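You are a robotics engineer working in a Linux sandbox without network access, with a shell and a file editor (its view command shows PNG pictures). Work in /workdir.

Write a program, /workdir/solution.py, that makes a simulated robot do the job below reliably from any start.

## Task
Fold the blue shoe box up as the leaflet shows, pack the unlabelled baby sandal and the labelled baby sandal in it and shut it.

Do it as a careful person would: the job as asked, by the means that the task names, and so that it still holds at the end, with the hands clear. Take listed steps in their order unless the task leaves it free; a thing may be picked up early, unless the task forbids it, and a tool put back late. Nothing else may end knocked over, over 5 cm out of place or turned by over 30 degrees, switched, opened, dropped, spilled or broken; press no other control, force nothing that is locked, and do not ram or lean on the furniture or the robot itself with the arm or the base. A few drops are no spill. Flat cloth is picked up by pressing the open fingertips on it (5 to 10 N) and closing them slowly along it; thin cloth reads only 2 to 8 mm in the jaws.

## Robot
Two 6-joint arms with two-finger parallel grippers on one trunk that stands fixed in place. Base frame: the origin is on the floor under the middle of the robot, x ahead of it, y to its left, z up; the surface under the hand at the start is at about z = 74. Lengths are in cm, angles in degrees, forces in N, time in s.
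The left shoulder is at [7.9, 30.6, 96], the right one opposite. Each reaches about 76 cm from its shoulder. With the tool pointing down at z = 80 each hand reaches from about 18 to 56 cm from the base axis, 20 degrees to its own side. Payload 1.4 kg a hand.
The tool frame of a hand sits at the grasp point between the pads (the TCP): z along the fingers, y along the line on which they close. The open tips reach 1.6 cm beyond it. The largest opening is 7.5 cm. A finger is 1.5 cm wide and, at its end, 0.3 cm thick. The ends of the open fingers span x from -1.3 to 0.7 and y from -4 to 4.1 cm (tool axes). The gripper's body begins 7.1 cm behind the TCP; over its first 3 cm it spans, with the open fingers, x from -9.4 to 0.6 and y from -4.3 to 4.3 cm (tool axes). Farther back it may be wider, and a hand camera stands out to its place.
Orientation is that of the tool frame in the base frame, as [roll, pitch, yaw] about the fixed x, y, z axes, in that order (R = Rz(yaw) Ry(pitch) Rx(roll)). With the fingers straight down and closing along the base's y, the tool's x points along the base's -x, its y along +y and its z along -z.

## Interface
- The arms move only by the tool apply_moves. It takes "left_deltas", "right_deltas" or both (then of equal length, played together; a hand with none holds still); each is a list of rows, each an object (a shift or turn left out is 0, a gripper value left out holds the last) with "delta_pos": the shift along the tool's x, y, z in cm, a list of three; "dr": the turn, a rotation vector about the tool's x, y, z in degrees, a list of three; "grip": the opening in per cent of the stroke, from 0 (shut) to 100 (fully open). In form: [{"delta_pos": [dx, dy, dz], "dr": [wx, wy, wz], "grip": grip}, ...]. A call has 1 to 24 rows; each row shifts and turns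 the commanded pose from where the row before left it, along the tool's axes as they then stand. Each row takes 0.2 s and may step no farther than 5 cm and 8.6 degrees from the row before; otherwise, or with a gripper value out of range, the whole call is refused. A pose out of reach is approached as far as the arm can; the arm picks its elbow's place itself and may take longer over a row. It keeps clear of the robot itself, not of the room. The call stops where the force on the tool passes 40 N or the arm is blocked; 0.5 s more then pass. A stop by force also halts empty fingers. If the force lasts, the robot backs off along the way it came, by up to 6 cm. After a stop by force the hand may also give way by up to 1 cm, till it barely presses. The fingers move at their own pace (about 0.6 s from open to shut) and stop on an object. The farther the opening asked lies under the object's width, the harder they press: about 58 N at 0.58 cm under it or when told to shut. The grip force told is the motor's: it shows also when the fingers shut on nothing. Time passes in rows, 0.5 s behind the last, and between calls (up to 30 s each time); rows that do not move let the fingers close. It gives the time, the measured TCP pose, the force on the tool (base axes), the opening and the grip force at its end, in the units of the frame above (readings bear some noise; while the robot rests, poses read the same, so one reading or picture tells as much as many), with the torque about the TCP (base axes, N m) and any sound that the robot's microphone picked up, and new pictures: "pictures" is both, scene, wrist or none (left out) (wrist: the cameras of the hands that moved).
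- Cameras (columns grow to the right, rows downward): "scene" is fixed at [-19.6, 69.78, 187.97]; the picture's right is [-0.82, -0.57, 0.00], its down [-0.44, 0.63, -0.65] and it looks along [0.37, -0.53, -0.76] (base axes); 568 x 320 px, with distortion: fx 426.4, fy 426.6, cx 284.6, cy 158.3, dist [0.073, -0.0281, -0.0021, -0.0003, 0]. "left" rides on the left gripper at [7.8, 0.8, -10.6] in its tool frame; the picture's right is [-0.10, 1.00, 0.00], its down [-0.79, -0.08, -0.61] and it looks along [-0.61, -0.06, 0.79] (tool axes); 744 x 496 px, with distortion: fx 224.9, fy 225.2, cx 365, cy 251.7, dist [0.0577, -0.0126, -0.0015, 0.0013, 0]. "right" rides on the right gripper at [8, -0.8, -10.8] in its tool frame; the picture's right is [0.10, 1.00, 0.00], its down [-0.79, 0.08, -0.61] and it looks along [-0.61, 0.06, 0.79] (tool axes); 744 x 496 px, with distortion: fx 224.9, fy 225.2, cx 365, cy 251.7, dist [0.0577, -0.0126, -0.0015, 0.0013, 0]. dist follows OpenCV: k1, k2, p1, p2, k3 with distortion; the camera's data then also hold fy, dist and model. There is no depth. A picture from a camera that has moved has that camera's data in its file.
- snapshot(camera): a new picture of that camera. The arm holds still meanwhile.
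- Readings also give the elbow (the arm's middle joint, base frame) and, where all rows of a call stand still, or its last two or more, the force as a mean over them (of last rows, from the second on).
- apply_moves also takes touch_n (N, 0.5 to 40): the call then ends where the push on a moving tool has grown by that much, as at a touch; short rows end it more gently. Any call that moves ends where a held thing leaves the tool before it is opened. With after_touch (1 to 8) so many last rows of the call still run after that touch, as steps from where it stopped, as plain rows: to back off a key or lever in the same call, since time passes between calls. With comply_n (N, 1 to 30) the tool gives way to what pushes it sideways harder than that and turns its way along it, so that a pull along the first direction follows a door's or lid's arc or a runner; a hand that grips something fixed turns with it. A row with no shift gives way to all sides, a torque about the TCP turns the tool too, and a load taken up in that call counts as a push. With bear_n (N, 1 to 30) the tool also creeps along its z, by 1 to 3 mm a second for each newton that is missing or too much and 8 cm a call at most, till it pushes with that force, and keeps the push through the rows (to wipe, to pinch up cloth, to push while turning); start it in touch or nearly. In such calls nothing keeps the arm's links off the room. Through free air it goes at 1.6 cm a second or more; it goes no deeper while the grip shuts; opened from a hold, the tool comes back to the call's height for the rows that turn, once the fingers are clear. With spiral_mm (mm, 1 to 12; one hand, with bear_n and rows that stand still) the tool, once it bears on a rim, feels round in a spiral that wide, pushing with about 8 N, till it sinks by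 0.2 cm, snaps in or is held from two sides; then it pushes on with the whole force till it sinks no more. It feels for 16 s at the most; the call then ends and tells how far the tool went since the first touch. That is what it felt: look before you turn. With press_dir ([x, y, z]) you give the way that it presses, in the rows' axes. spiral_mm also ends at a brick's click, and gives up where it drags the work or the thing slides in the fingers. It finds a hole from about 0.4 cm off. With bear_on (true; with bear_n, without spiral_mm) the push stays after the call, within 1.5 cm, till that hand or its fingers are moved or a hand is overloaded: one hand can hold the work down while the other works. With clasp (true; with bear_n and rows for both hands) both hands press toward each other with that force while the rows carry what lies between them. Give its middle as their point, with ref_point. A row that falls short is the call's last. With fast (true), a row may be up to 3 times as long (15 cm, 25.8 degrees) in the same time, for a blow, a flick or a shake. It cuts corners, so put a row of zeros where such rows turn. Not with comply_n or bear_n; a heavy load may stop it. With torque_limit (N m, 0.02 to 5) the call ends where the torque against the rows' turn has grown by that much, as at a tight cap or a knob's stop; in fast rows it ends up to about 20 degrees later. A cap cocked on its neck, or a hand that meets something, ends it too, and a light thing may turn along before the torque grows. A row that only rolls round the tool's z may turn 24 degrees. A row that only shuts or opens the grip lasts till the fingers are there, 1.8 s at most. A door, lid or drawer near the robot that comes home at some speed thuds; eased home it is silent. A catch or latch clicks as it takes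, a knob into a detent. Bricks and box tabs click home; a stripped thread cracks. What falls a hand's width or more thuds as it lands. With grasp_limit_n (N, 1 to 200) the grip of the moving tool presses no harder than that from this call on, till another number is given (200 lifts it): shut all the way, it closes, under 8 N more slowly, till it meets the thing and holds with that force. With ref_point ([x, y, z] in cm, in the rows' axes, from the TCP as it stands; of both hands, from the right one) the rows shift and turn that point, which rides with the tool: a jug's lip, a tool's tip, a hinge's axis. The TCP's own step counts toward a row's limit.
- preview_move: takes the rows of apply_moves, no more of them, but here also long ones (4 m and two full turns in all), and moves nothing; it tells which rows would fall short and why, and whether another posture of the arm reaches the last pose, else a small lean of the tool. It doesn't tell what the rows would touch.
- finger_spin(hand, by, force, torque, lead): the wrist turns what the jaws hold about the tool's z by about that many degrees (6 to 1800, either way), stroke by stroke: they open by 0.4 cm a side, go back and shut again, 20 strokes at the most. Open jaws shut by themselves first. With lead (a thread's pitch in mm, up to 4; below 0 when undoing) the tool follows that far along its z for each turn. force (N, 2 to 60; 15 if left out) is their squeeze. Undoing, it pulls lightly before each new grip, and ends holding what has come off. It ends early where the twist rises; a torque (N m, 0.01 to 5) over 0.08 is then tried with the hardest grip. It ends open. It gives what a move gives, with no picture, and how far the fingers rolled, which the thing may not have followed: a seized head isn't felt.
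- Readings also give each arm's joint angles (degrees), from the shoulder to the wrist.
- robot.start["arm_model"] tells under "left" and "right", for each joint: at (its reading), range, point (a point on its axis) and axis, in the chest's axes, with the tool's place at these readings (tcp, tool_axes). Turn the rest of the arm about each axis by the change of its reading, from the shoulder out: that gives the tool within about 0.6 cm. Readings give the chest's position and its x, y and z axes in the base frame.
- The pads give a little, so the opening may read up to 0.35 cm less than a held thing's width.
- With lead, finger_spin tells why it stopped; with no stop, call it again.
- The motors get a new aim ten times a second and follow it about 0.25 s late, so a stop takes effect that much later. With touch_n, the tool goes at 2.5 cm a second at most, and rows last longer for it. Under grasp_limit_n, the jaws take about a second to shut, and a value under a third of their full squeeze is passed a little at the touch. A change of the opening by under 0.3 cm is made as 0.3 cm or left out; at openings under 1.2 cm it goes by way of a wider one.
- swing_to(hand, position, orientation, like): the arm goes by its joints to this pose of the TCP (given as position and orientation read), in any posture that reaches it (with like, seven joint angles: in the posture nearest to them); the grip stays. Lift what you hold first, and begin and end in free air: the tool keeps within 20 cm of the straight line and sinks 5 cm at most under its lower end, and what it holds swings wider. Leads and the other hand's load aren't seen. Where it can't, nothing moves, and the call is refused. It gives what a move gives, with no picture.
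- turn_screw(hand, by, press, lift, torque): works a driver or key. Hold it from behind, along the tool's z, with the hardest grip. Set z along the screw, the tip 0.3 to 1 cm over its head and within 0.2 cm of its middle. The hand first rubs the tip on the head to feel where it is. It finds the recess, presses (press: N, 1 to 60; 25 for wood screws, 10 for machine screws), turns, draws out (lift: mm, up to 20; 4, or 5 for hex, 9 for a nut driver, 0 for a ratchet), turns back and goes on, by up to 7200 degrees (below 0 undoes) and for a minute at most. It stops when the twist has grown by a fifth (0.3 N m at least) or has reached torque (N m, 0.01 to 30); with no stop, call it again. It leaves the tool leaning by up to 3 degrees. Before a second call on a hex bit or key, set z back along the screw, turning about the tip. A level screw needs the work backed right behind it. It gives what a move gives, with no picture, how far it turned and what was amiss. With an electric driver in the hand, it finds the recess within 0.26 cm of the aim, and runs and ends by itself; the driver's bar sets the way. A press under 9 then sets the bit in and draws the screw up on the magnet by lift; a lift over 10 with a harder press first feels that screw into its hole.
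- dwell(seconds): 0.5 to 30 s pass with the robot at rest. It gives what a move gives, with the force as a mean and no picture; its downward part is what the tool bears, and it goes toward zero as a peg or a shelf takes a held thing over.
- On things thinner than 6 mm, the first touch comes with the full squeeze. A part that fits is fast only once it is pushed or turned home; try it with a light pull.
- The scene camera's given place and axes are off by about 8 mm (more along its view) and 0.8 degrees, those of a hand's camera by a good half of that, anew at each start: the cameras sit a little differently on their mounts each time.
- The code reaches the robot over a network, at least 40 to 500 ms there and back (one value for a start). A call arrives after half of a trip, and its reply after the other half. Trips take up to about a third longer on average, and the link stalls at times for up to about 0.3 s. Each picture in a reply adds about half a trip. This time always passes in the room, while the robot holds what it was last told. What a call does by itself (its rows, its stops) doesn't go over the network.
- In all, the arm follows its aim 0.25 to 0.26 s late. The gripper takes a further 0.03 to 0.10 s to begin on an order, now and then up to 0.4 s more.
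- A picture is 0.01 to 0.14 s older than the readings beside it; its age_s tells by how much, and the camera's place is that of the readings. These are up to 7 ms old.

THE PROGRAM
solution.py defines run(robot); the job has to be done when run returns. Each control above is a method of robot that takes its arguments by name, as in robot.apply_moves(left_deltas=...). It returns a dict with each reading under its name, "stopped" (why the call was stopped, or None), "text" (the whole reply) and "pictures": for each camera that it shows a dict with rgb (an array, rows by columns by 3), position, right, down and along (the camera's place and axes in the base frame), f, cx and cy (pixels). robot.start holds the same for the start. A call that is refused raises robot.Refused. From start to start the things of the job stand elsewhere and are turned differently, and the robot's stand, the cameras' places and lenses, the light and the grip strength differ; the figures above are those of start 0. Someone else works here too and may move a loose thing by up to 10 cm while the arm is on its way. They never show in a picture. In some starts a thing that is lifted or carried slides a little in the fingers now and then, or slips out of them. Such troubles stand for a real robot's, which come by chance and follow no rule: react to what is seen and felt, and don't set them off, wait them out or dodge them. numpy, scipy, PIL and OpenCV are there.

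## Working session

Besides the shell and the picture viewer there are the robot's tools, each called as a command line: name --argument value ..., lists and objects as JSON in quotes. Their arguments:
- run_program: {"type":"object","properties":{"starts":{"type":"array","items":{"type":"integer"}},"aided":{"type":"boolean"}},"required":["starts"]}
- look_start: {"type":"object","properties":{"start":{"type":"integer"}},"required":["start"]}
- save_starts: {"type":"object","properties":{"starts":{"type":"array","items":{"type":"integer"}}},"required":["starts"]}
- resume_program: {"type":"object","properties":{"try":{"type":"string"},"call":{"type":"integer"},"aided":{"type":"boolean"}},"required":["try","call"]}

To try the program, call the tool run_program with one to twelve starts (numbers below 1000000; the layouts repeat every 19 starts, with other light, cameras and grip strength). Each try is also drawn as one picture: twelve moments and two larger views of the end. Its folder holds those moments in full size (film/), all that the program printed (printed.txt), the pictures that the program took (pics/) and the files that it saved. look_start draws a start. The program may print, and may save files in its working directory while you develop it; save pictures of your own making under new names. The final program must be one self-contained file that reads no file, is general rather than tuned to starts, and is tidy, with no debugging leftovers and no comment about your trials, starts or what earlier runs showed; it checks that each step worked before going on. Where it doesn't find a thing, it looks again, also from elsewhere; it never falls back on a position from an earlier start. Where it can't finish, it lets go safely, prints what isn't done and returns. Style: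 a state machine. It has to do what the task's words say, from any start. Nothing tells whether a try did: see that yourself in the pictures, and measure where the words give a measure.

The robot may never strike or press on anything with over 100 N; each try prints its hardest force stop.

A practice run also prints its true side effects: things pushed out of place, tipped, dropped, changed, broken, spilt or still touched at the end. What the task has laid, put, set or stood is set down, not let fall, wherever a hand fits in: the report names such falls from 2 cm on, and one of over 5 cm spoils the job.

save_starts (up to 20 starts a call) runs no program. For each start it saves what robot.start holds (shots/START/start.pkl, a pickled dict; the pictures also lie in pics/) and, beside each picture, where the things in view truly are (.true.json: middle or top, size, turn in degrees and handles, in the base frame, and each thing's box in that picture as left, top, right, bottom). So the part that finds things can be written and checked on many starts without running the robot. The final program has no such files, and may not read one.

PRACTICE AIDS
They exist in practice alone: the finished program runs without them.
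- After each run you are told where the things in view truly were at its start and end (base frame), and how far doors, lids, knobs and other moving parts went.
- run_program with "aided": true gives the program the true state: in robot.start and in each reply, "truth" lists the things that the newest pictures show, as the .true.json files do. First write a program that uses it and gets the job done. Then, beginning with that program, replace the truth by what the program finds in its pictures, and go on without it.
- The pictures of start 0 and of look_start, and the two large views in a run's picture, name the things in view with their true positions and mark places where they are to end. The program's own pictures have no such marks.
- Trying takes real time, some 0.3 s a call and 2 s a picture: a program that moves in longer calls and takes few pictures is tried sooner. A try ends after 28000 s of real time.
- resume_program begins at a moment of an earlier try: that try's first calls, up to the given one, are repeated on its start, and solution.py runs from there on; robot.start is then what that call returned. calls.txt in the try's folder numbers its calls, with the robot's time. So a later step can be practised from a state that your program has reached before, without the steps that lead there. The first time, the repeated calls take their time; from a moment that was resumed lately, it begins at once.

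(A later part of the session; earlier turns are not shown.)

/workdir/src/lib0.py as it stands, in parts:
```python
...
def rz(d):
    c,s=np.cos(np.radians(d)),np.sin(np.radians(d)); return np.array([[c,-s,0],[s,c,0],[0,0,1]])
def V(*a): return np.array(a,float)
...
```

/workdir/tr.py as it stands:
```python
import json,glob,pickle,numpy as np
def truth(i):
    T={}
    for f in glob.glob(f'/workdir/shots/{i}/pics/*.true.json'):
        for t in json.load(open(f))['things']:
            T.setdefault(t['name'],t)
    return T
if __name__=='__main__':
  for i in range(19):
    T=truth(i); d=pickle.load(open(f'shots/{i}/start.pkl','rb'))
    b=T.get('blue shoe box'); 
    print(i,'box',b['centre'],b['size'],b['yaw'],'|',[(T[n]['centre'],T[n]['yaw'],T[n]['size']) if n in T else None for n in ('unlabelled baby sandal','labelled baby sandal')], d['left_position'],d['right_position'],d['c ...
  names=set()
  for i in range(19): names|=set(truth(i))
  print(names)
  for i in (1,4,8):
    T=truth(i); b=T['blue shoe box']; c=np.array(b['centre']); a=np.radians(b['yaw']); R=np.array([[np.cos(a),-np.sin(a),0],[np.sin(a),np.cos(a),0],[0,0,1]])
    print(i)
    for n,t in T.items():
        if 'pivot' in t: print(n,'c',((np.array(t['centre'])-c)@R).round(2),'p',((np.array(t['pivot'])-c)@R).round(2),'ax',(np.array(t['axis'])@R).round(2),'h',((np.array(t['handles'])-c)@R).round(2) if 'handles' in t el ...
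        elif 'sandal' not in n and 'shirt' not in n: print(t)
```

run_program --starts '[4]' --aided true

```text
start 4: the program ran to its end; ended at 70 s after 40 calls; force stops 0; side effects: none; picture: runs/004_start4/film.png
truly, at the start (base frame, cm): blue shoe box middle [39.3, -14.2, 74.1], turned 29.0 degrees; unlabelled baby sandal middle [49.2, 23.1, 76.6], turned 45.0 degrees; blue shoe box inside top [39.3, -14.0, 74.2], turned 29.0 degrees; labelled baby sandal middle [56.4, -47.2, 76.6], turned 165.0 degrees; folded child t-shirt middle [40.1, 60.8, 79.1], turned -90.0 degrees; folded child t-shirt middle [40.3, 61.5, 77.1], turned -89.0 degrees; folded child t-shirt middle [39.1, 60.9, 75.0], turned -91.0 degrees; tape dispenser middle [-2.0, -73.0, 99.6], turned -160.0 degrees; blue shoe box right lid wing middle [36.7, 12.7, 74.1], turned to 0.0 degrees (shut 90.0, open 0.0); blue shoe box lid flap middle [21.8, 17.1, 74.1], turned to 0.0 degrees (shut 90.0, open 0.0); blue shoe box left front ear middle [34.6, -30.2, 74.1], turned to -0.0 degrees (shut 90.0, open 0.0); blue shoe box lid middle [27.5, 7.1, 74.1], turned to -0.0 degrees (shut 90.0, open 0.0); blue shoe box inner wall middle [48.9, -31.3, 74.1], turned to -0.0 degrees (shut 90.0, open 0.0)
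truly, at the end (base frame, cm): blue shoe box middle [39.3, -14.2, 74.1], turned 29.0 degrees; unlabelled baby sandal middle [49.2, 23.1, 76.6], turned 45.0 degrees; blue shoe box inside top [39.3, -14.0, 74.2], turned 29.0 degrees; labelled baby sandal middle [56.4, -47.2, 76.6], turned 165.0 degrees; leaflet middle [73.6, -1.2, 87.3], turned -79.0 degrees; blue shoe box left front ear middle [34.6, -30.2, 74.1], turned to -0.0 degrees (shut 90.0, open 0.0); blue shoe box right back ear middle [44.0, 1.9, 74.1], turned to 0.0 degrees (shut 90.0, open 0.0); blue shoe box right side middle [49.8, -8.3, 74.1], turned to -0.0 degrees (shut 90.0, open 0.0); blue shoe box wall top middle [47.2, -28.1, 74.1], turned to -0.0 degrees (shut 90.0, open 0.0); blue shoe box inner wall middle [48.9, -31.3, 74.1], turned to -0.0 degrees (shut 90.0, open 0.0); blue shoe box front wall middle [45.4, -25.0, 74.1], turned to -0.0 degrees (shut 90.0, open 0.0); blue shoe box left side middle [28.9, -20.0, 74.1], turned to -0.0 degrees (shut 90.0, open 0.0); blue shoe box right lid wing middle [36.7, 12.7, 74.1], turned to 0.0 degrees (shut 90.0, open 0.0); blue shoe box right front ear middle [55.5, -18.6, 74.1], turned to -0.0 degrees (shut 90.0, open 0.0); blue shoe box back wall middle [33.3, -3.3, 74.1], turned to -0.0 degrees (shut 90.0, open 0.0); blue shoe box left back ear middle [23.2, -9.8, 74.1], turned to 0.0 degrees (shut 90.0, open 0.0)
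truly, parts that move: blue shoe box right lid wing turns from 90 (shut) to 0 (open) degrees: 0 at the start, 0 to 0 on the way, 0 at the end; blue shoe box lid flap turns from 90 (shut) to 0 (open) degrees: 0 at the start, 0 to 0 on the way, 0 at the end; blue shoe box left front ear turns from 90 (shut) to 0 (open) degrees: -0 at the start, -0 to -0 on the way, -0 at the end; blue shoe box lid turns from 90 (shut) to 0 (open) degrees: -0 at the start, -0 to -0 on the way, -0 at the end; blue shoe box inner wall turns from 90 (shut) to 0 (open) degrees: -0 at the start, -0 to -0 on the way, -0 at the end; blue shoe box front wall turns from 90 (shut) to 0 (open) degrees: -0 at the start, -0 to -0 on the way, -0 at the end; blue shoe box wall top turns from 90 (shut) to 0 (open) degrees: -0 at the start, -0 to -0 on the way, -0 at the end; blue shoe box left side turns from 90 (shut) to 0 (open) degrees: -0 at the start, -0 to -0 on the way, -0 at the end
 err [-0.01  0.16  0.08] [ 0.2 -0.3  0.2] F [-3.2, -0.9, -1.6] w 7.51 q [ 0. 18. 90. 71.  0. -0.]  
small right t 19.2 cmd [ 37.  -30.   94.8] err [-0.02  0.09  0.19] [ 0.2 -0.3  0.1] F [-0.4, 0.5, -0.3] w 7.51 q [ 0. 18. 90. 71.  0.  0.]  
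a right t 21.0 cmd [ 44. -25.  92.] err [-0.06  0.03 -0.14] [ 0.28  0.1  -0.3 ] F [3.1, 0.9, 1.4] w 7.51 q [ 9. 36. 72. 73.  0. 11.]  
a right t 23.3 cmd [ 44. -10.  95.] err [-0.02 -0.09  0.08] [ 0.16 -0.15  0.01] F [0.0, 0.2, -0.2] w 7.51 q [27. 44. 50. 81. -0. -7.]  
a right t 25.4 cmd [ 42. -18.  84.] err [-0.11  0.07 -0.24] [-0.42  0.27 -0.3 ] F [0.7, 0.8, -0.7] w 7.51 q [19. 39. 84. 57. -0.  1.]  
a right t 28.9 cmd [ 42. -18.  84.] err [-0.01 -0.12 -0.24] [-0.3  0.2 -0.4] F [0.9, 0.5, -0.4] w 0.0 q [24. 34. 94. 52. -0. 65.]  
a right t 35.5 cmd [ 42. -18.  84.] err [-0.08  0.01 -0.12] [0.09 0.21 0.7 ] F [-0.8, 0.3, -0.6] w 3.81 q [ 13.  34.  93.  53.   0. -62.]  
a right t 39.4 cmd [ 42. -22.  82.] err [-0.03  0.01 -0.11] [-0.01  0.53 -0.29] F [3.4, 1.7, -0.3] w 7.51 q [ 11.  15. 133.  -1.   5.   7.]  
a right t 43.1 cmd [60. -8. 98.] err [-0.14 -0.06  0.1 ] [ 0.1  -0.08  0.16] F [-2.4, -2.3, -1.9] w 7.51 q [23. 48. 43. 49. -5. -6.]  
a right t 44.8 cmd [60. -4. 92.] err [-0.02  0.03  0.29] [ 0.17 -0.06  0.23] F [-0.7, -1.0, -0.6] w 7.51 q [27. 52. 49. 40. -8. -9.]  
 right t 48.6 cmd [ 36. -35.  95.] err [ 0.19 -0.05 -0.15] [-0.1 -0.4 -0.1] F [3.9, 0.2, 0.9] w 7.51 q [-8. 17. 92. 70. -0.  8.]  
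a left t 51.0 cmd [38. 12. 92.] err [-0.01 -0.06  0.23] [-0.14 -0.04  0.2 ] F [-0.9, 1.3, 0.1] w 7.51 q [-29.  32.  77.  71.  -0.  -0.]  
a left t 53.1 cmd [36.  0. 97.] err [-0.02 -0.11  0.1 ] [-0.57 -0.42 -0.11] F [-2.8, 4.1, -3.4] w 7.51 q [-45.  43.  46.  85.  -0.  -0.]  
a left t 55.4 cmd [32.  6. 84.] err [-0.03 -0.07 -0.19] [ 0.14  0.28 -0.1 ] F [0.9, -0.8, -0.4] w 7.51 q [-43.  34.  93.  53.  -0.  -2.]  
a left t 58.7 cmd [36. -4. 84.] err [ 0.05  0.09 -0.2 ] [ 0.48  0.09 -0.13] F [2.4, -1.3, 0.4] w 0.0 q [-44.  33.  96.  31.  -0.  58.]  
a left t 64.0 cmd [36. -4. 84.] err [-0.02  0.04  0.08] [-0.31  0.19  0.3 ] F [0.5, 0.7, -0.8] w 3.81 q [-54.  34.  95.  32.   3. -51.]  
a left t 68.3 cmd [60.  6. 96.] err [-0.08 -0.11  0.31] [-0.3  -0.54 -0.33] F [-2.7, 1.1, -0.7] w 7.51 q [-25.  49.  45.  46.   6.   8.]  
a left t 70.0 cmd [62.  8. 88.] err [-0.11 -0.21  0.38] [-0.13 -0.48  0.4 ] F [0.8, -0.9, -0.7] w 7.51 q [-23.  52.  57.  30.   5.   6.]  
dict_keys(['stopped', 'text', 'taken', 'truth', 'pictures', 'tag'])
```

```bash
cd /workdir; head -22 runs/004_start4/printed.txt | cut -c1-110; ls runs/004_start4/pics | grep png | tr '\n' ' '; python3 -c "
import cv2, numpy as np,glob
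f=sorted(glob.glob('runs/004_start4/pics/*right.png'))[1:]+sorted(glob.glob('runs/004_start4/pics/*left.png'))[1:]
ims=[cv2.rotate(cv2.imread(a),cv2.ROTATE_180) for a in f]
ims+= [ims[0]*0]
cv2.imwrite('v/a.png',cv2.resize(np.vstack([np.hstack(ims[r*4:r*4+4]) for r in range(4)]),None,fx=.6,fy=.6,interpolation=cv2.INTER_AREA))
"
```

```text
swing right t 1.4 cmd [ 36. -30.  95.] err [ 0.23  0.1  -0.12] [ 0.2 -0.3  0.3] F [-1.1, -1.2, -1.4] w 7.51 q 
swing left t 2.5 cmd [36. 30. 95.] err [ 0.   -0.04 -0.13] [ 0.1  0.2 -0.2] F [-2.6, 0.0, -0.8] w 7.51 q [-0. 
small right t 3.3 cmd [ 36.1 -30.   95. ] err [ 0.13  0.04 -0.15] [ 0.3 -0.3  0.3] F [1.1, -0.7, -0.3] w 7.51 
small right t 4.1 cmd [ 36.2 -30.   95. ] err [ 0.02  0.04 -0.14] [ 0.3 -0.2  0.3] F [-0.3, 0.3, 0.0] w 7.51 q
small right t 5.0 cmd [ 36.3 -30.   95. ] err [-0.01  0.05 -0.02] [ 0.3 -0.4  0.2] F [-1.5, -0.8, -0.8] w 7.51
small right t 5.8 cmd [ 36.4 -30.   95. ] err [-0.04  0.05  0.02] [ 0.3 -0.4  0.2] F [-1.8, -0.2, -0.1] w 7.51
small right t 6.6 cmd [ 36.5 -30.   95. ] err [-0.06  0.08 -0.02] [ 0.3 -0.2  0.2] F [-2.1, 0.6, 0.7] w 7.51 q
small right t 7.5 cmd [ 36.6 -30.   95. ] err [-0.03  0.11  0.02] [ 0.3 -0.3  0.2] F [-1.7, -1.2, -0.7] w 7.51
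small right t 8.3 cmd [ 36.7 -30.   95. ] err [-0.09  0.09  0.04] [ 0.3 -0.3  0.2] F [-1.7, -0.9, -0.5] w 7.51
small right t 9.1 cmd [ 36.8 -30.   95. ] err [-0.03  0.09 -0.03] [ 0.3 -0.2  0.2] F [-1.2, 0.2, -1.3] w 7.51 
small right t 10.0 cmd [ 36.9 -30.   95. ] err [-0.    0.04 -0.01] [ 0.3 -0.3  0.1] F [-2.2, 0.0, -0.2] w 7.51
small right t 10.8 cmd [ 37. -30.  95.] err [-0.03  0.14  0.  ] [ 0.3 -0.3  0.2] F [-5.5, -0.7, -1.2] w 7.51 q
small right t 11.7 cmd [ 37.  -30.   95.1] err [0.01 0.07 0.03] [ 0.2 -0.4  0.1] F [-1.3, 0.8, -0.1] w 7.51 q 
small right t 12.5 cmd [ 37.  -30.   95.2] err [-0.    0.07 -0.07] [ 0.2 -0.4  0.1] F [-1.3, -0.3, -0.5] w 7.5
small right t 13.3 cmd [ 37.  -30.   95.3] err [-0.04  0.02 -0.1 ] [ 0.2 -0.2  0.1] F [-1.5, 0.5, -0.9] w 7.51
small right t 14.1 cmd [ 37.  -30.   95.4] err [-0.05  0.09 -0.17] [ 0.2 -0.2  0.2] F [-2.7, 0.0, -1.5] w 7.51
small right t 15.0 cmd [ 37.  -30.   95.3] err [-0.03  0.12 -0.08] [ 0.2 -0.2  0.2] F [-0.5, -0.3, 0.1] w 7.51
small right t 15.8 cmd [ 37.  -30.   95.2] err [-0.03  0.08  0.01] [ 0.2 -0.2  0.1] F [-0.4, 0.4, -0.2] w 7.51
small right t 16.6 cmd [ 37.  -30.   95.1] err [-0.    0.09  0.1 ] [ 0.2 -0.3  0.1] F [0.5, -0.5, 0.9] w 7.51 
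small right t 17.5 cmd [ 37. -30.  95.] err [0.03 0.05 0.11] [ 0.2 -0.4  0.1] F [0.0, 0.2, 0.2] w 7.51 q [ 0. 
small right t 18.3 cmd [ 37.  -30.   94.9] err [-0.01  0.16  0.08] [ 0.2 -0.3  0.2] F [-3.2, -0.9, -1.6] w 7.5
small right t 19.2 cmd [ 37.  -30.   94.8] err [-0.02  0.09  0.19] [ 0.2 -0.3  0.1] F [-0.4, 0.5, -0.3] w 7.51
000_left.png 000_right.png 000_scene.png 026_right.png 028_right.png 029_right.png 030_right.png 034_right.png 035_right.png 036_right.png 038_right.png 041_left.png 042_left.png 043_left.png 045_left.png 046_left.png 048_left.png 049_left.png 051_scene.png 
```

View /workdir/v/a.png

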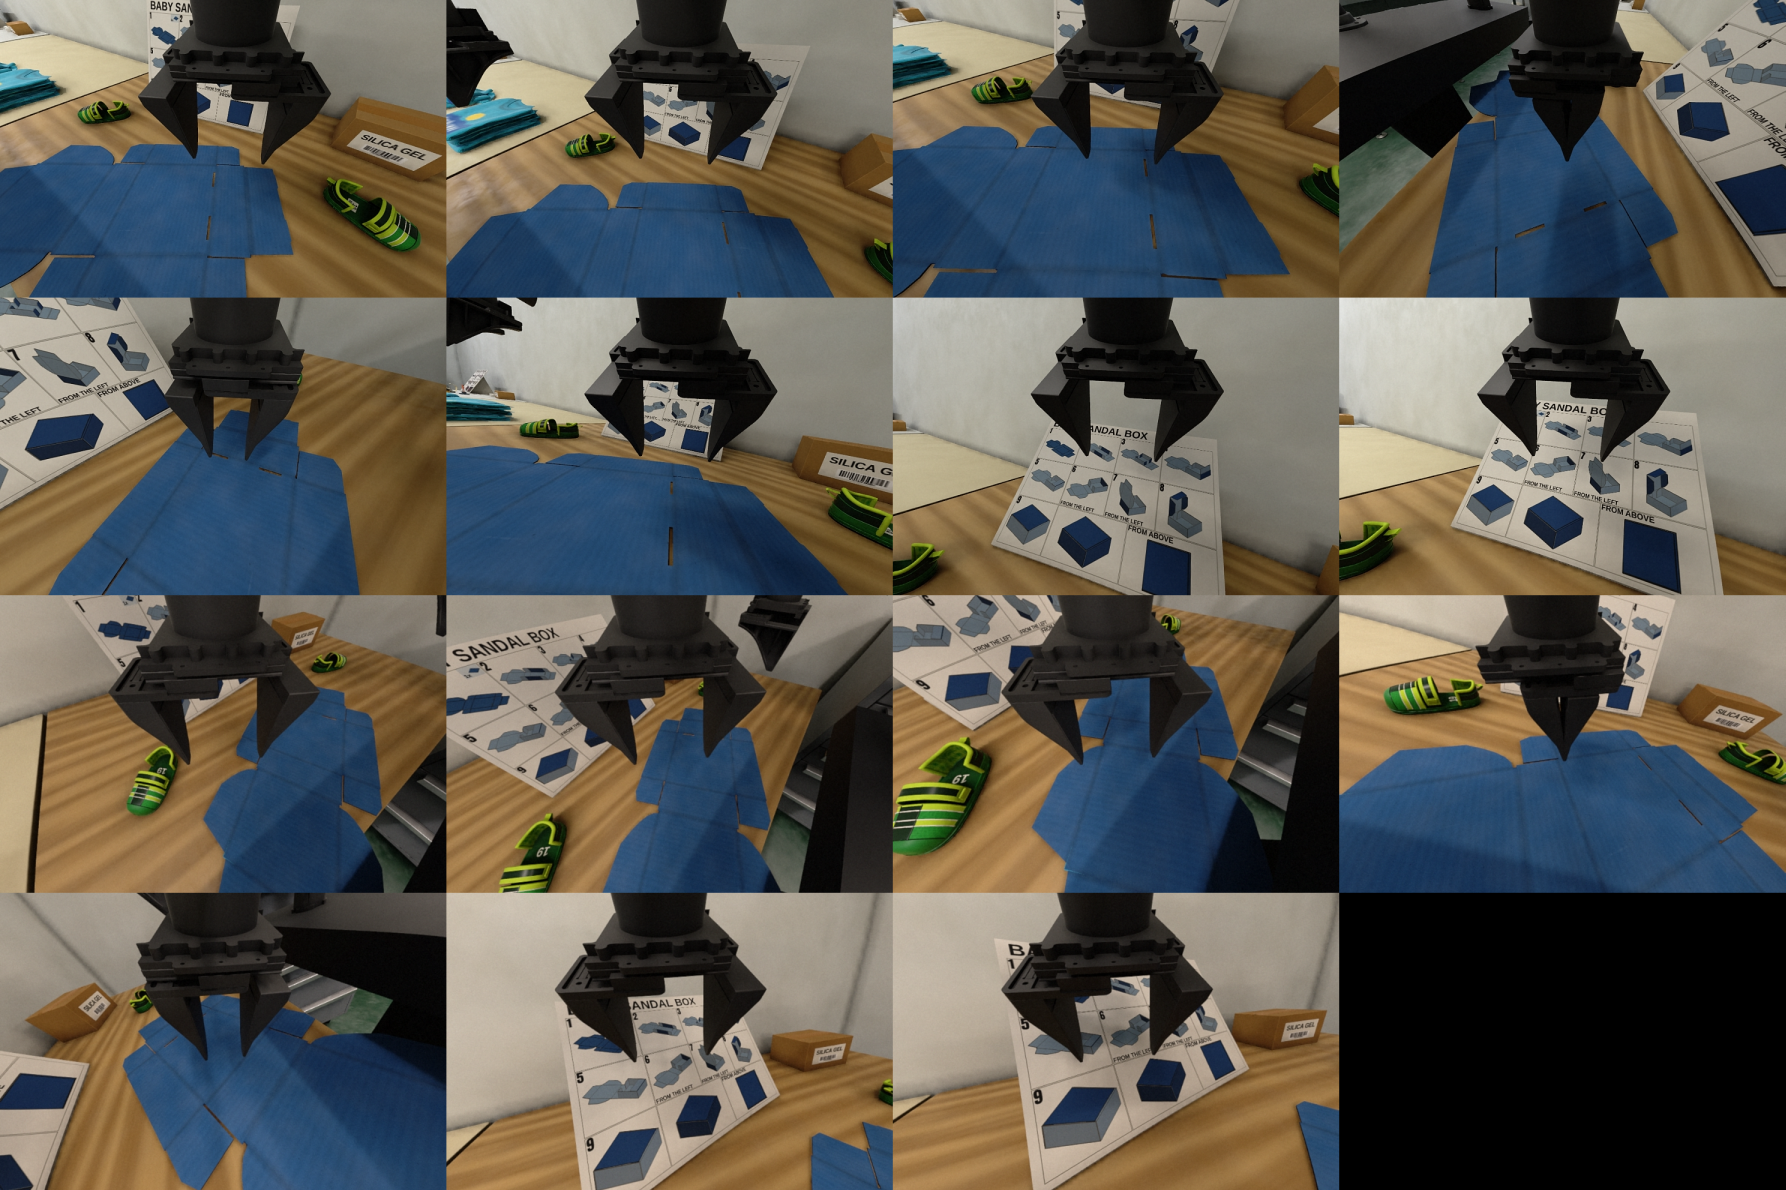

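```bash
cd /workdir; cat > src/cam0.py <<'E'
def cam_of(p):
    return dict(p=V(*p['position']),R=np.column_stack([p['right'],p['down'],p['along']]),K=np.array([[p['f'],0,p['cx']],[0,p.get('fy',p['f']),p['cy']],[0,0,1.]]),d=np.array(p.get('dist',np.zeros(5)),float))
def project(c,X):
    X=np.asarray(X,float); Y=(X-c['p'])@c['R']; z=np.maximum(Y[...,2],1e-3); x=Y[...,0]/z; y=Y[...,1]/z
    r2=np.minimum(x*x+y*y,4.5); k1,k2,p1,p2,k3=c['d']; g=1+r2*(k1+r2*(k2+r2*k3))
    u=x*g+2*p1*x*y+p2*(r2+2*x*x); v=y*g+p1*(r2+2*y*y)+2*p2*x*y
    return np.stack([u*c['K'][0,0]+c['K'][0,2],v*c['K'][1,1]+c['K'][1,2]],-1)
def rays(c,uv):
    uv=np.asarray(uv,float).reshape(-1,1,2)
    n=cv2.undistortPointsIter(uv,c['K'],c['d'],None,None,(3,30,1e-7)).reshape(-1,2)
    return np.column_stack([n,np.ones(len(n))])@c['R'].T
def on_plane(c,uv,z):
    d=rays(c,uv); return c['p']+d*((z-c['p'][2])/d[:,2])[:,None]
def warp(img,c,O,ex,ey,w,h):
    gx,gy=np.meshgrid(np.arange(w),np.arange(h)); X=O+gx[...,None]*ex+gy[...,None]*ey
    uv=project(c,X).astype(np.float32)
    return cv2.remap(img,uv[...,0],uv[...,1],cv2.INTER_CUBIC)
E
cat > t.py <<'E'
exec(open('src/lib0.py').read()); exec(open('src/cam0.py').read())
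def load(f): return cv2.imread(f+'.png'),cam_of(json.load(open(f+'.json')))
out=[]
for f in ('038_right','048_left'):
    im=cv2.rotate(cv2.imread('runs/004_start4/pics/'+f+'.png'),cv2.ROTATE_180)[150:496,160:660]
    out.append(cv2.resize(im,None,fx=2.6,fy=2.6,interpolation=cv2.INTER_CUBIC))
cv2.imwrite('v/a.png',np.vstack(out))
R=rz(29); C=V(39.3,-14.2,74.2); out=[]
for f in ('runs/004_start4/pics/026_right','runs/004_start4/pics/042_left','runs/004_start4/pics/051_scene'):
    im,c=load(f); s=0.05
    out.append(warp(im,c,C+R@V(-18,42,0),R@V(s,0,0),R@V(0,-s,0),720,1360))
cv2.imwrite('v/b.png',np.hstack(out))
E
python3 t.py
```

```text
(no output)
```

View /workdir/v/a.png

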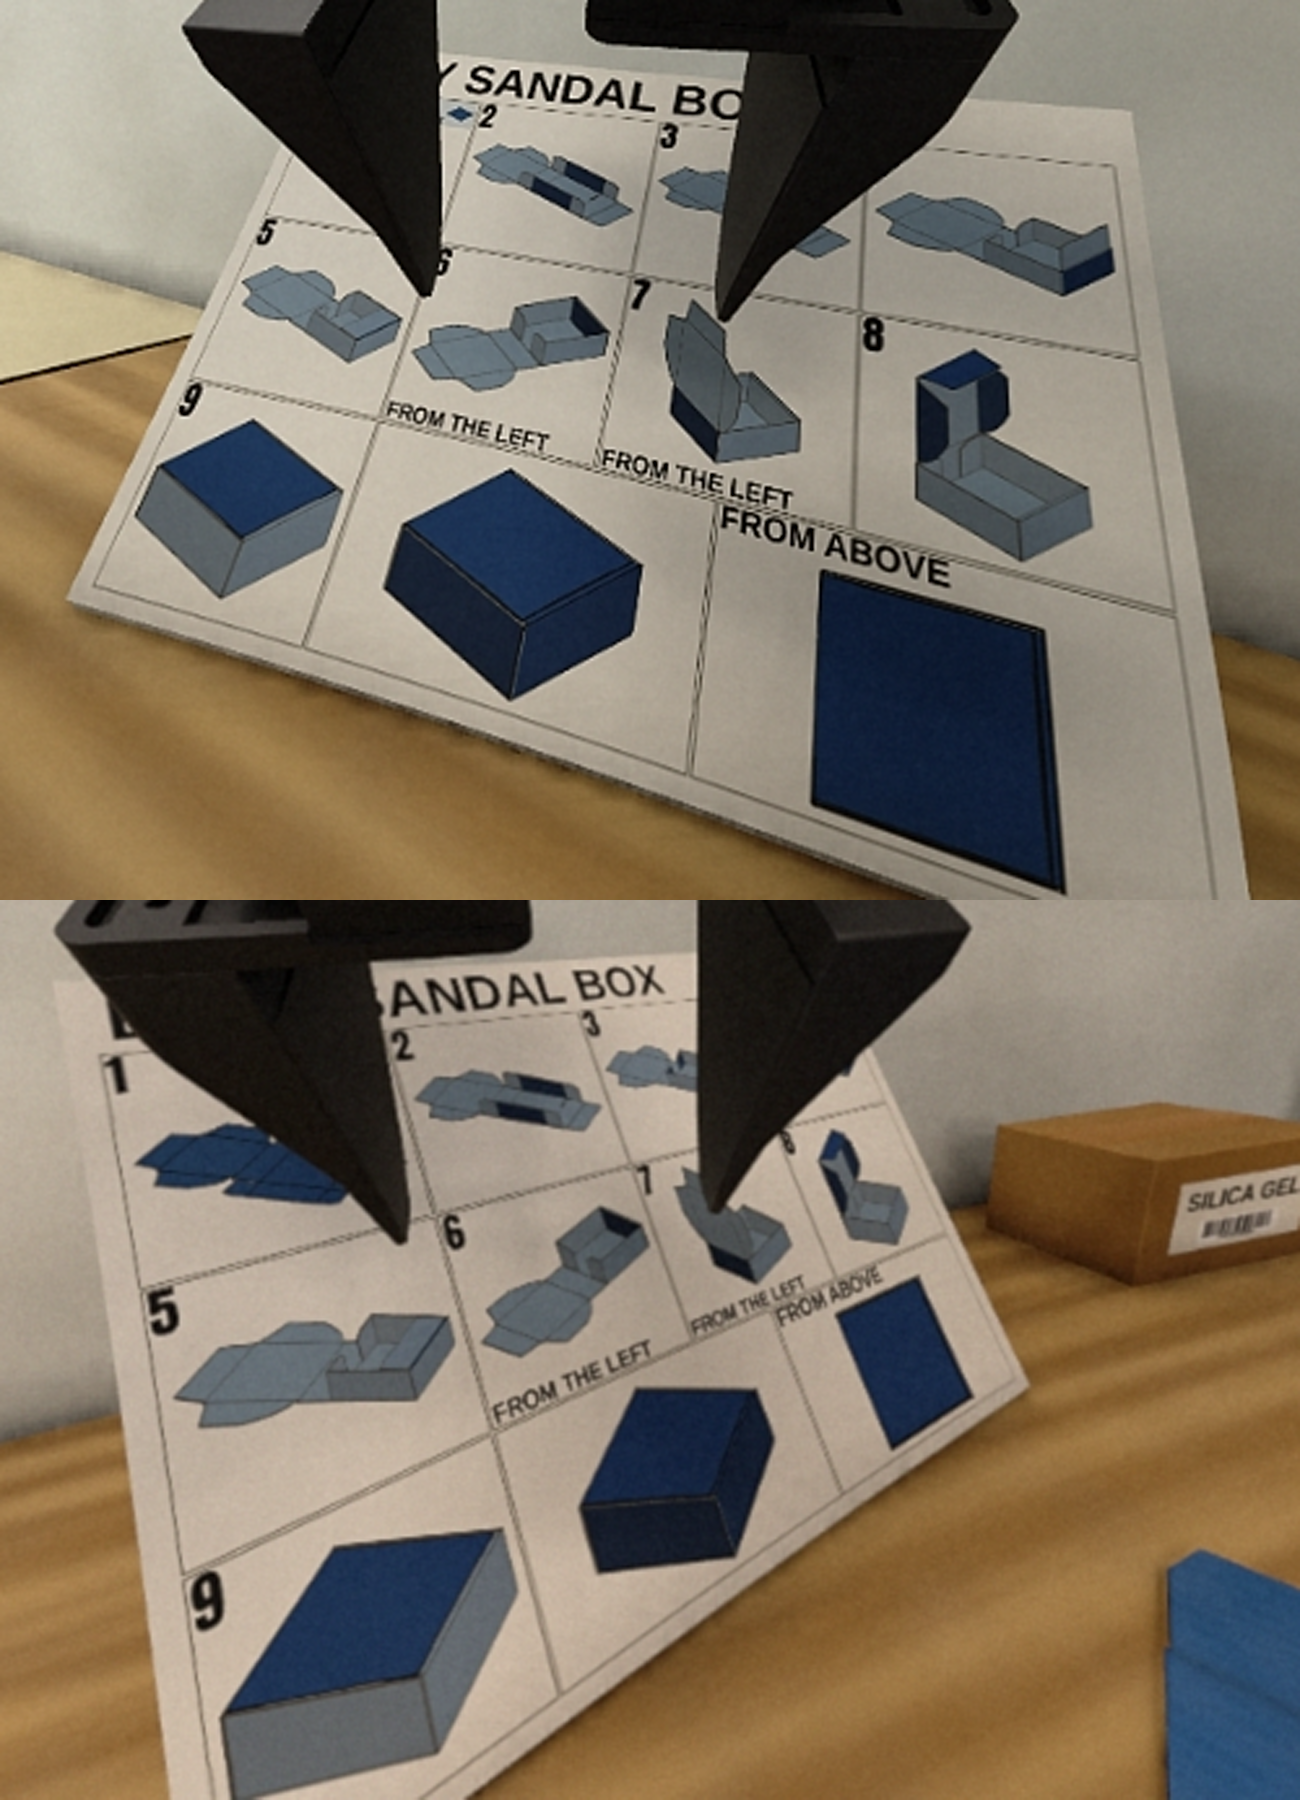

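View /workdir/v/b.png

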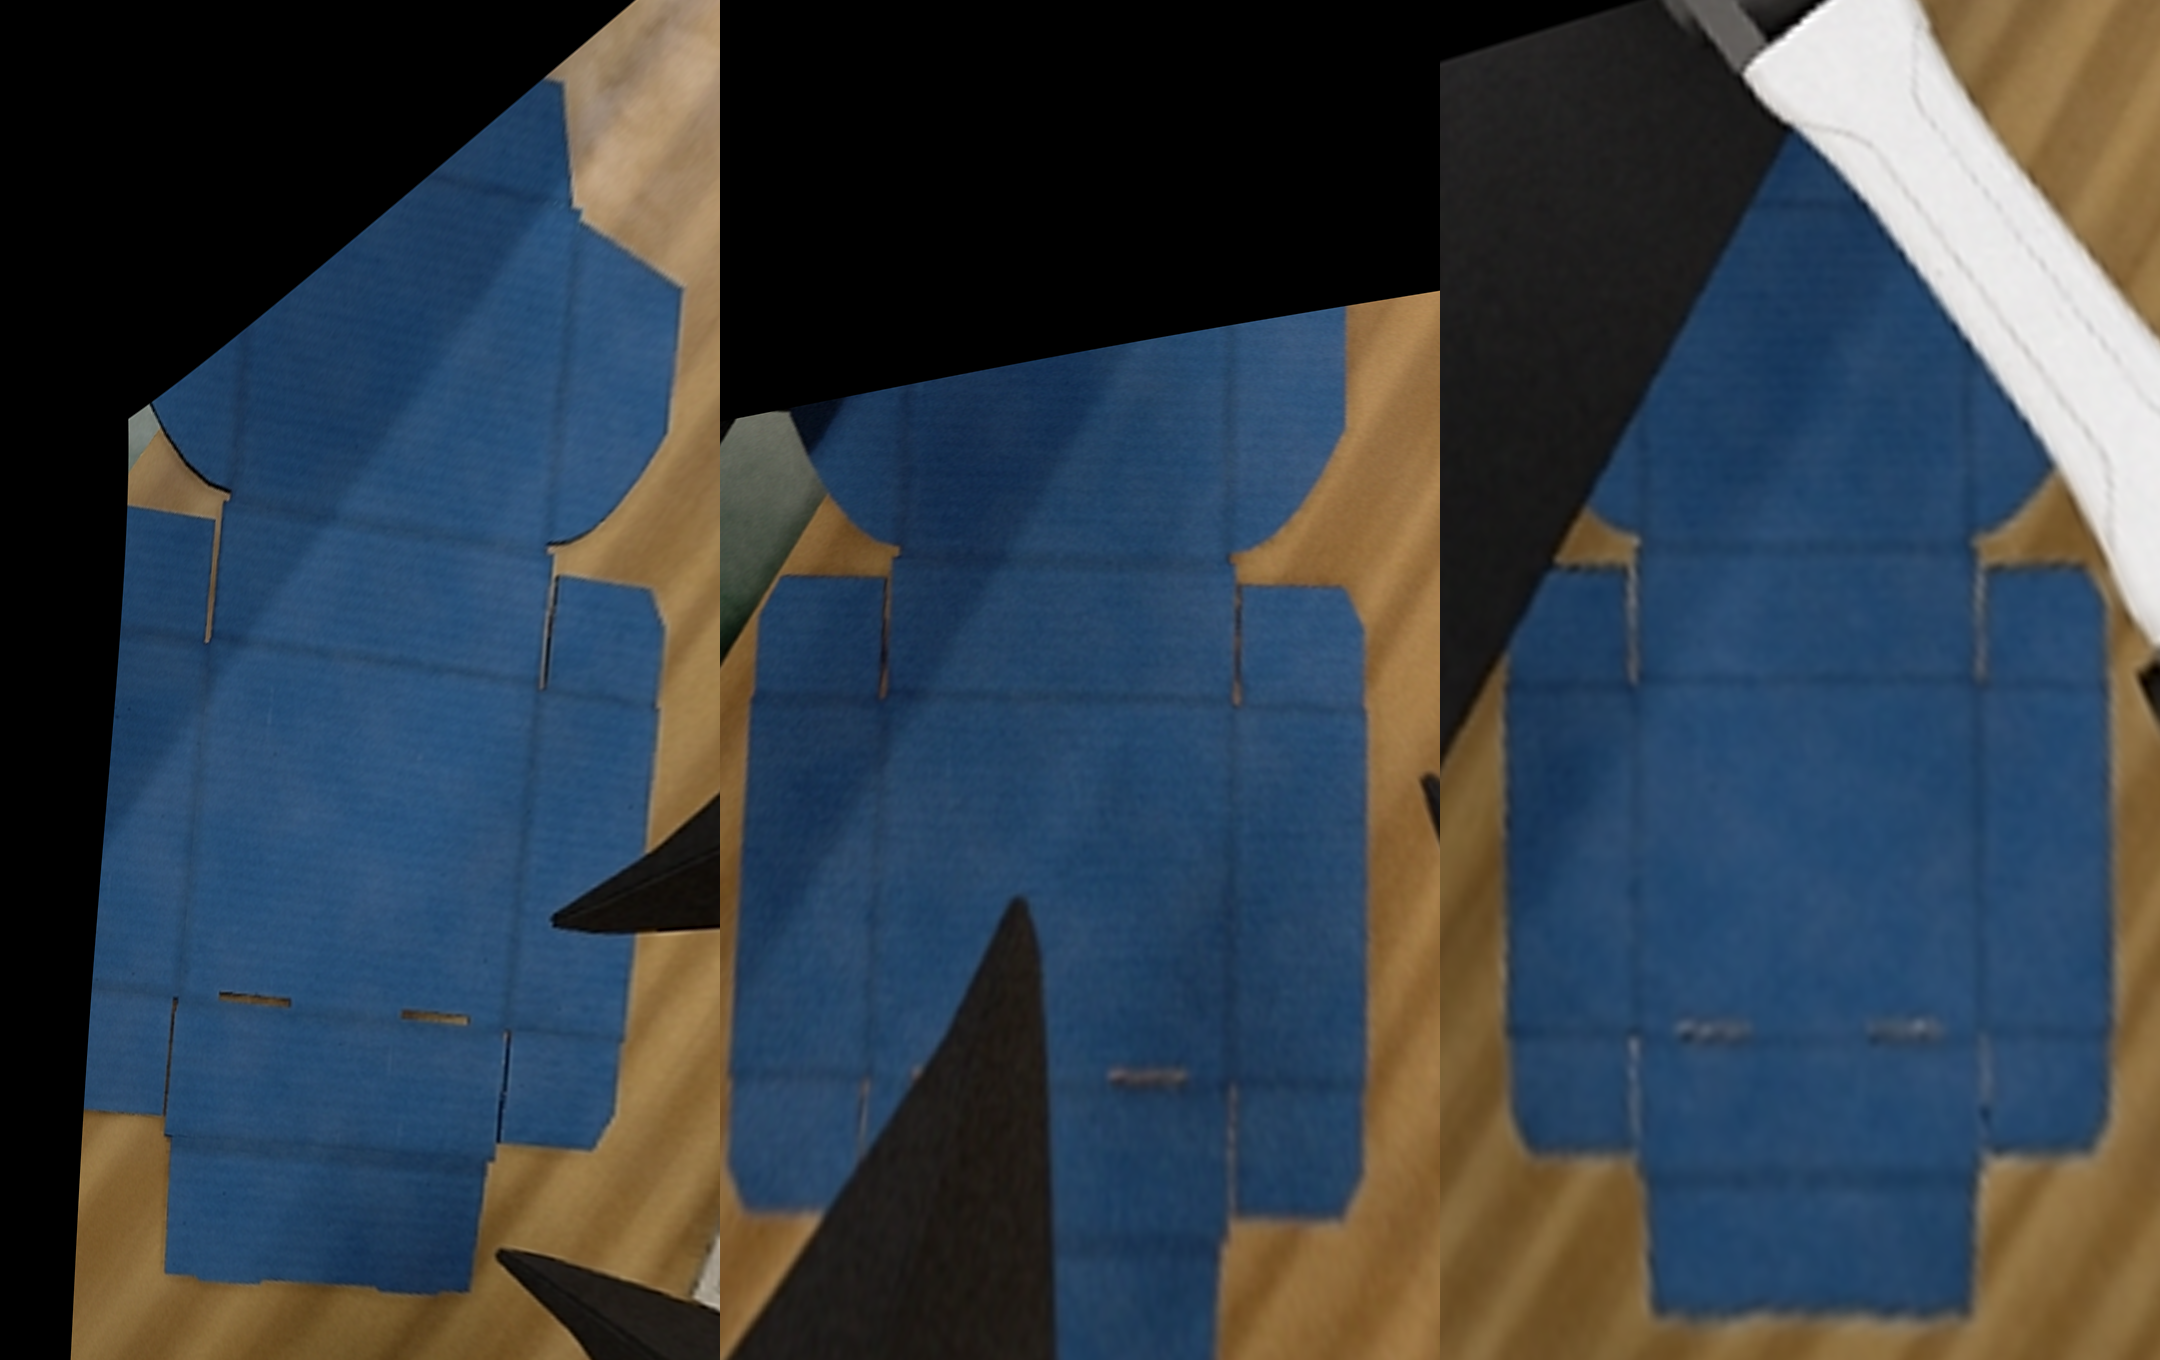

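```bash
cd /workdir; cat > t.py <<'E'
exec(open('src/lib0.py').read()); exec(open('src/cam0.py').read())
from tr import truth
from collections import defaultdict
acc=defaultdict(list); Y=[]
for i in range(19):
    T=truth(i); b=T['blue shoe box']; c=np.array(b['centre']); R=rz(b['yaw'])
    num=den=0
    for n in ('lid flap','inner wall','front wall','lid','back wall','wall top'):
        t=T.get('blue shoe box '+n)
        if t:
            for k in ('centre','pivot'):
                v=(np.array(t[k])-c)@R; num+=-v[0]*v[1]; den+=v[1]**2
    yaw=b['yaw']+np.degrees(num/den); R=rz(yaw); Y.append(round(yaw,2))
    for n,t in T.items():
        if 'pivot' in t:
            n=n.replace('blue shoe box ',''); s=-1 if 'left' in n else 1; n=n.replace('left ','').replace('right ','')
            for k in ('centre','pivot'): acc[n,k].append(((np.array(t[k])-c)@R)*[s,1,1])
            if 'handles' in t: acc[n,'h'].append(((np.array(t['handles'][0])-c)@R)*[s,1,1])
for k in sorted(acc): print(k,len(acc[k]),np.mean(acc[k],0).round(3))
print(Y)
E
python3 t.py
cat > t.py <<'E'
exec(open('src/lib0.py').read()); exec(open('src/cam0.py').read())
from tr import truth
def load(f): return cv2.imread(f+'.png'),cam_of(json.load(open(f+'.json')))
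out=[]
for i,cam in ((1,'right'),(17,'left'),(17,'right')):
    b=truth(i)['blue shoe box']; R=rz(b['yaw']); C=V(*b['centre'])+V(0,0,.1)
    im,c=load(f'shots/{i}/pics/000_{cam}'); s=0.07
    out.append(warp(im,c,C+R@V(-21,45,0),R@V(s,0,0),R@V(0,-s,0),600,1050))
cv2.imwrite('v/b.png',np.hstack(out))
E
python3 t.py
```

```text
('back ear', 'centre') 8 [11.94 11.71  0.  ]
('back ear', 'h') 8 [10.77 13.97  0.  ]
('back ear', 'pivot') 8 [12.04  8.75  0.  ]
('back wall', 'centre') 5 [-0.01 12.38  0.  ]
('back wall', 'pivot') 5 [0.   9.07 0.  ]
('front ear', 'centre') 27 [ 11.93 -11.72   0.  ]
('front ear', 'h') 27 [ 10.92 -13.97   0.  ]
('front ear', 'pivot') 27 [12.01 -8.76  0.  ]
('front wall', 'centre') 13 [  0.   -12.41   0.  ]
('front wall', 'pivot') 13 [-0.01 -9.04  0.  ]
('inner wall', 'centre') 15 [  0.01 -19.58   0.  ]
('inner wall', 'h') 15 [  0.02 -22.06   0.  ]
('inner wall', 'pivot') 15 [ -0.  -16.3   0. ]
('lid', 'centre') 10 [ 0.01 24.38  0.  ]
('lid', 'pivot') 10 [ 0.02 15.72  0.  ]
('lid flap', 'centre') 17 [-0.   35.86  0.  ]
('lid flap', 'h') 17 [-0.01 38.07  0.  ]
('lid flap', 'pivot') 17 [-0.01 32.98  0.  ]
('lid wing', 'centre') 21 [10.85 24.77  0.  ]
('lid wing', 'h') 21 [13.32 26.46  0.  ]
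('lid wing', 'pivot') 21 [ 8.23 24.39  0.  ]
('side', 'centre') 16 [11.96 -0.01  0.  ]
('side', 'pivot') 16 [ 8.62 -0.    0.  ]
('wall top', 'centre') 14 [ -0.   -16.01   0.  ]
('wall top', 'pivot') 14 [ -0.01 -15.7    0.  ]
[np.float64(16.11), np.float64(20.29), np.float64(162.32), np.float64(18.34), np.float64(29.19), np.float64(9.3), np.float64(-27.7), np.float64(25.69), np.float64(35.79), np.float64(-7.92), np.float64(31.99), np.float64(13.72), np.float64(-8.57), np.float64(-8.93), np.float64(-3.43), np.float64(2.29), np.float64(23.7), np.float64(-27.79), np.float64(24.37)]
```

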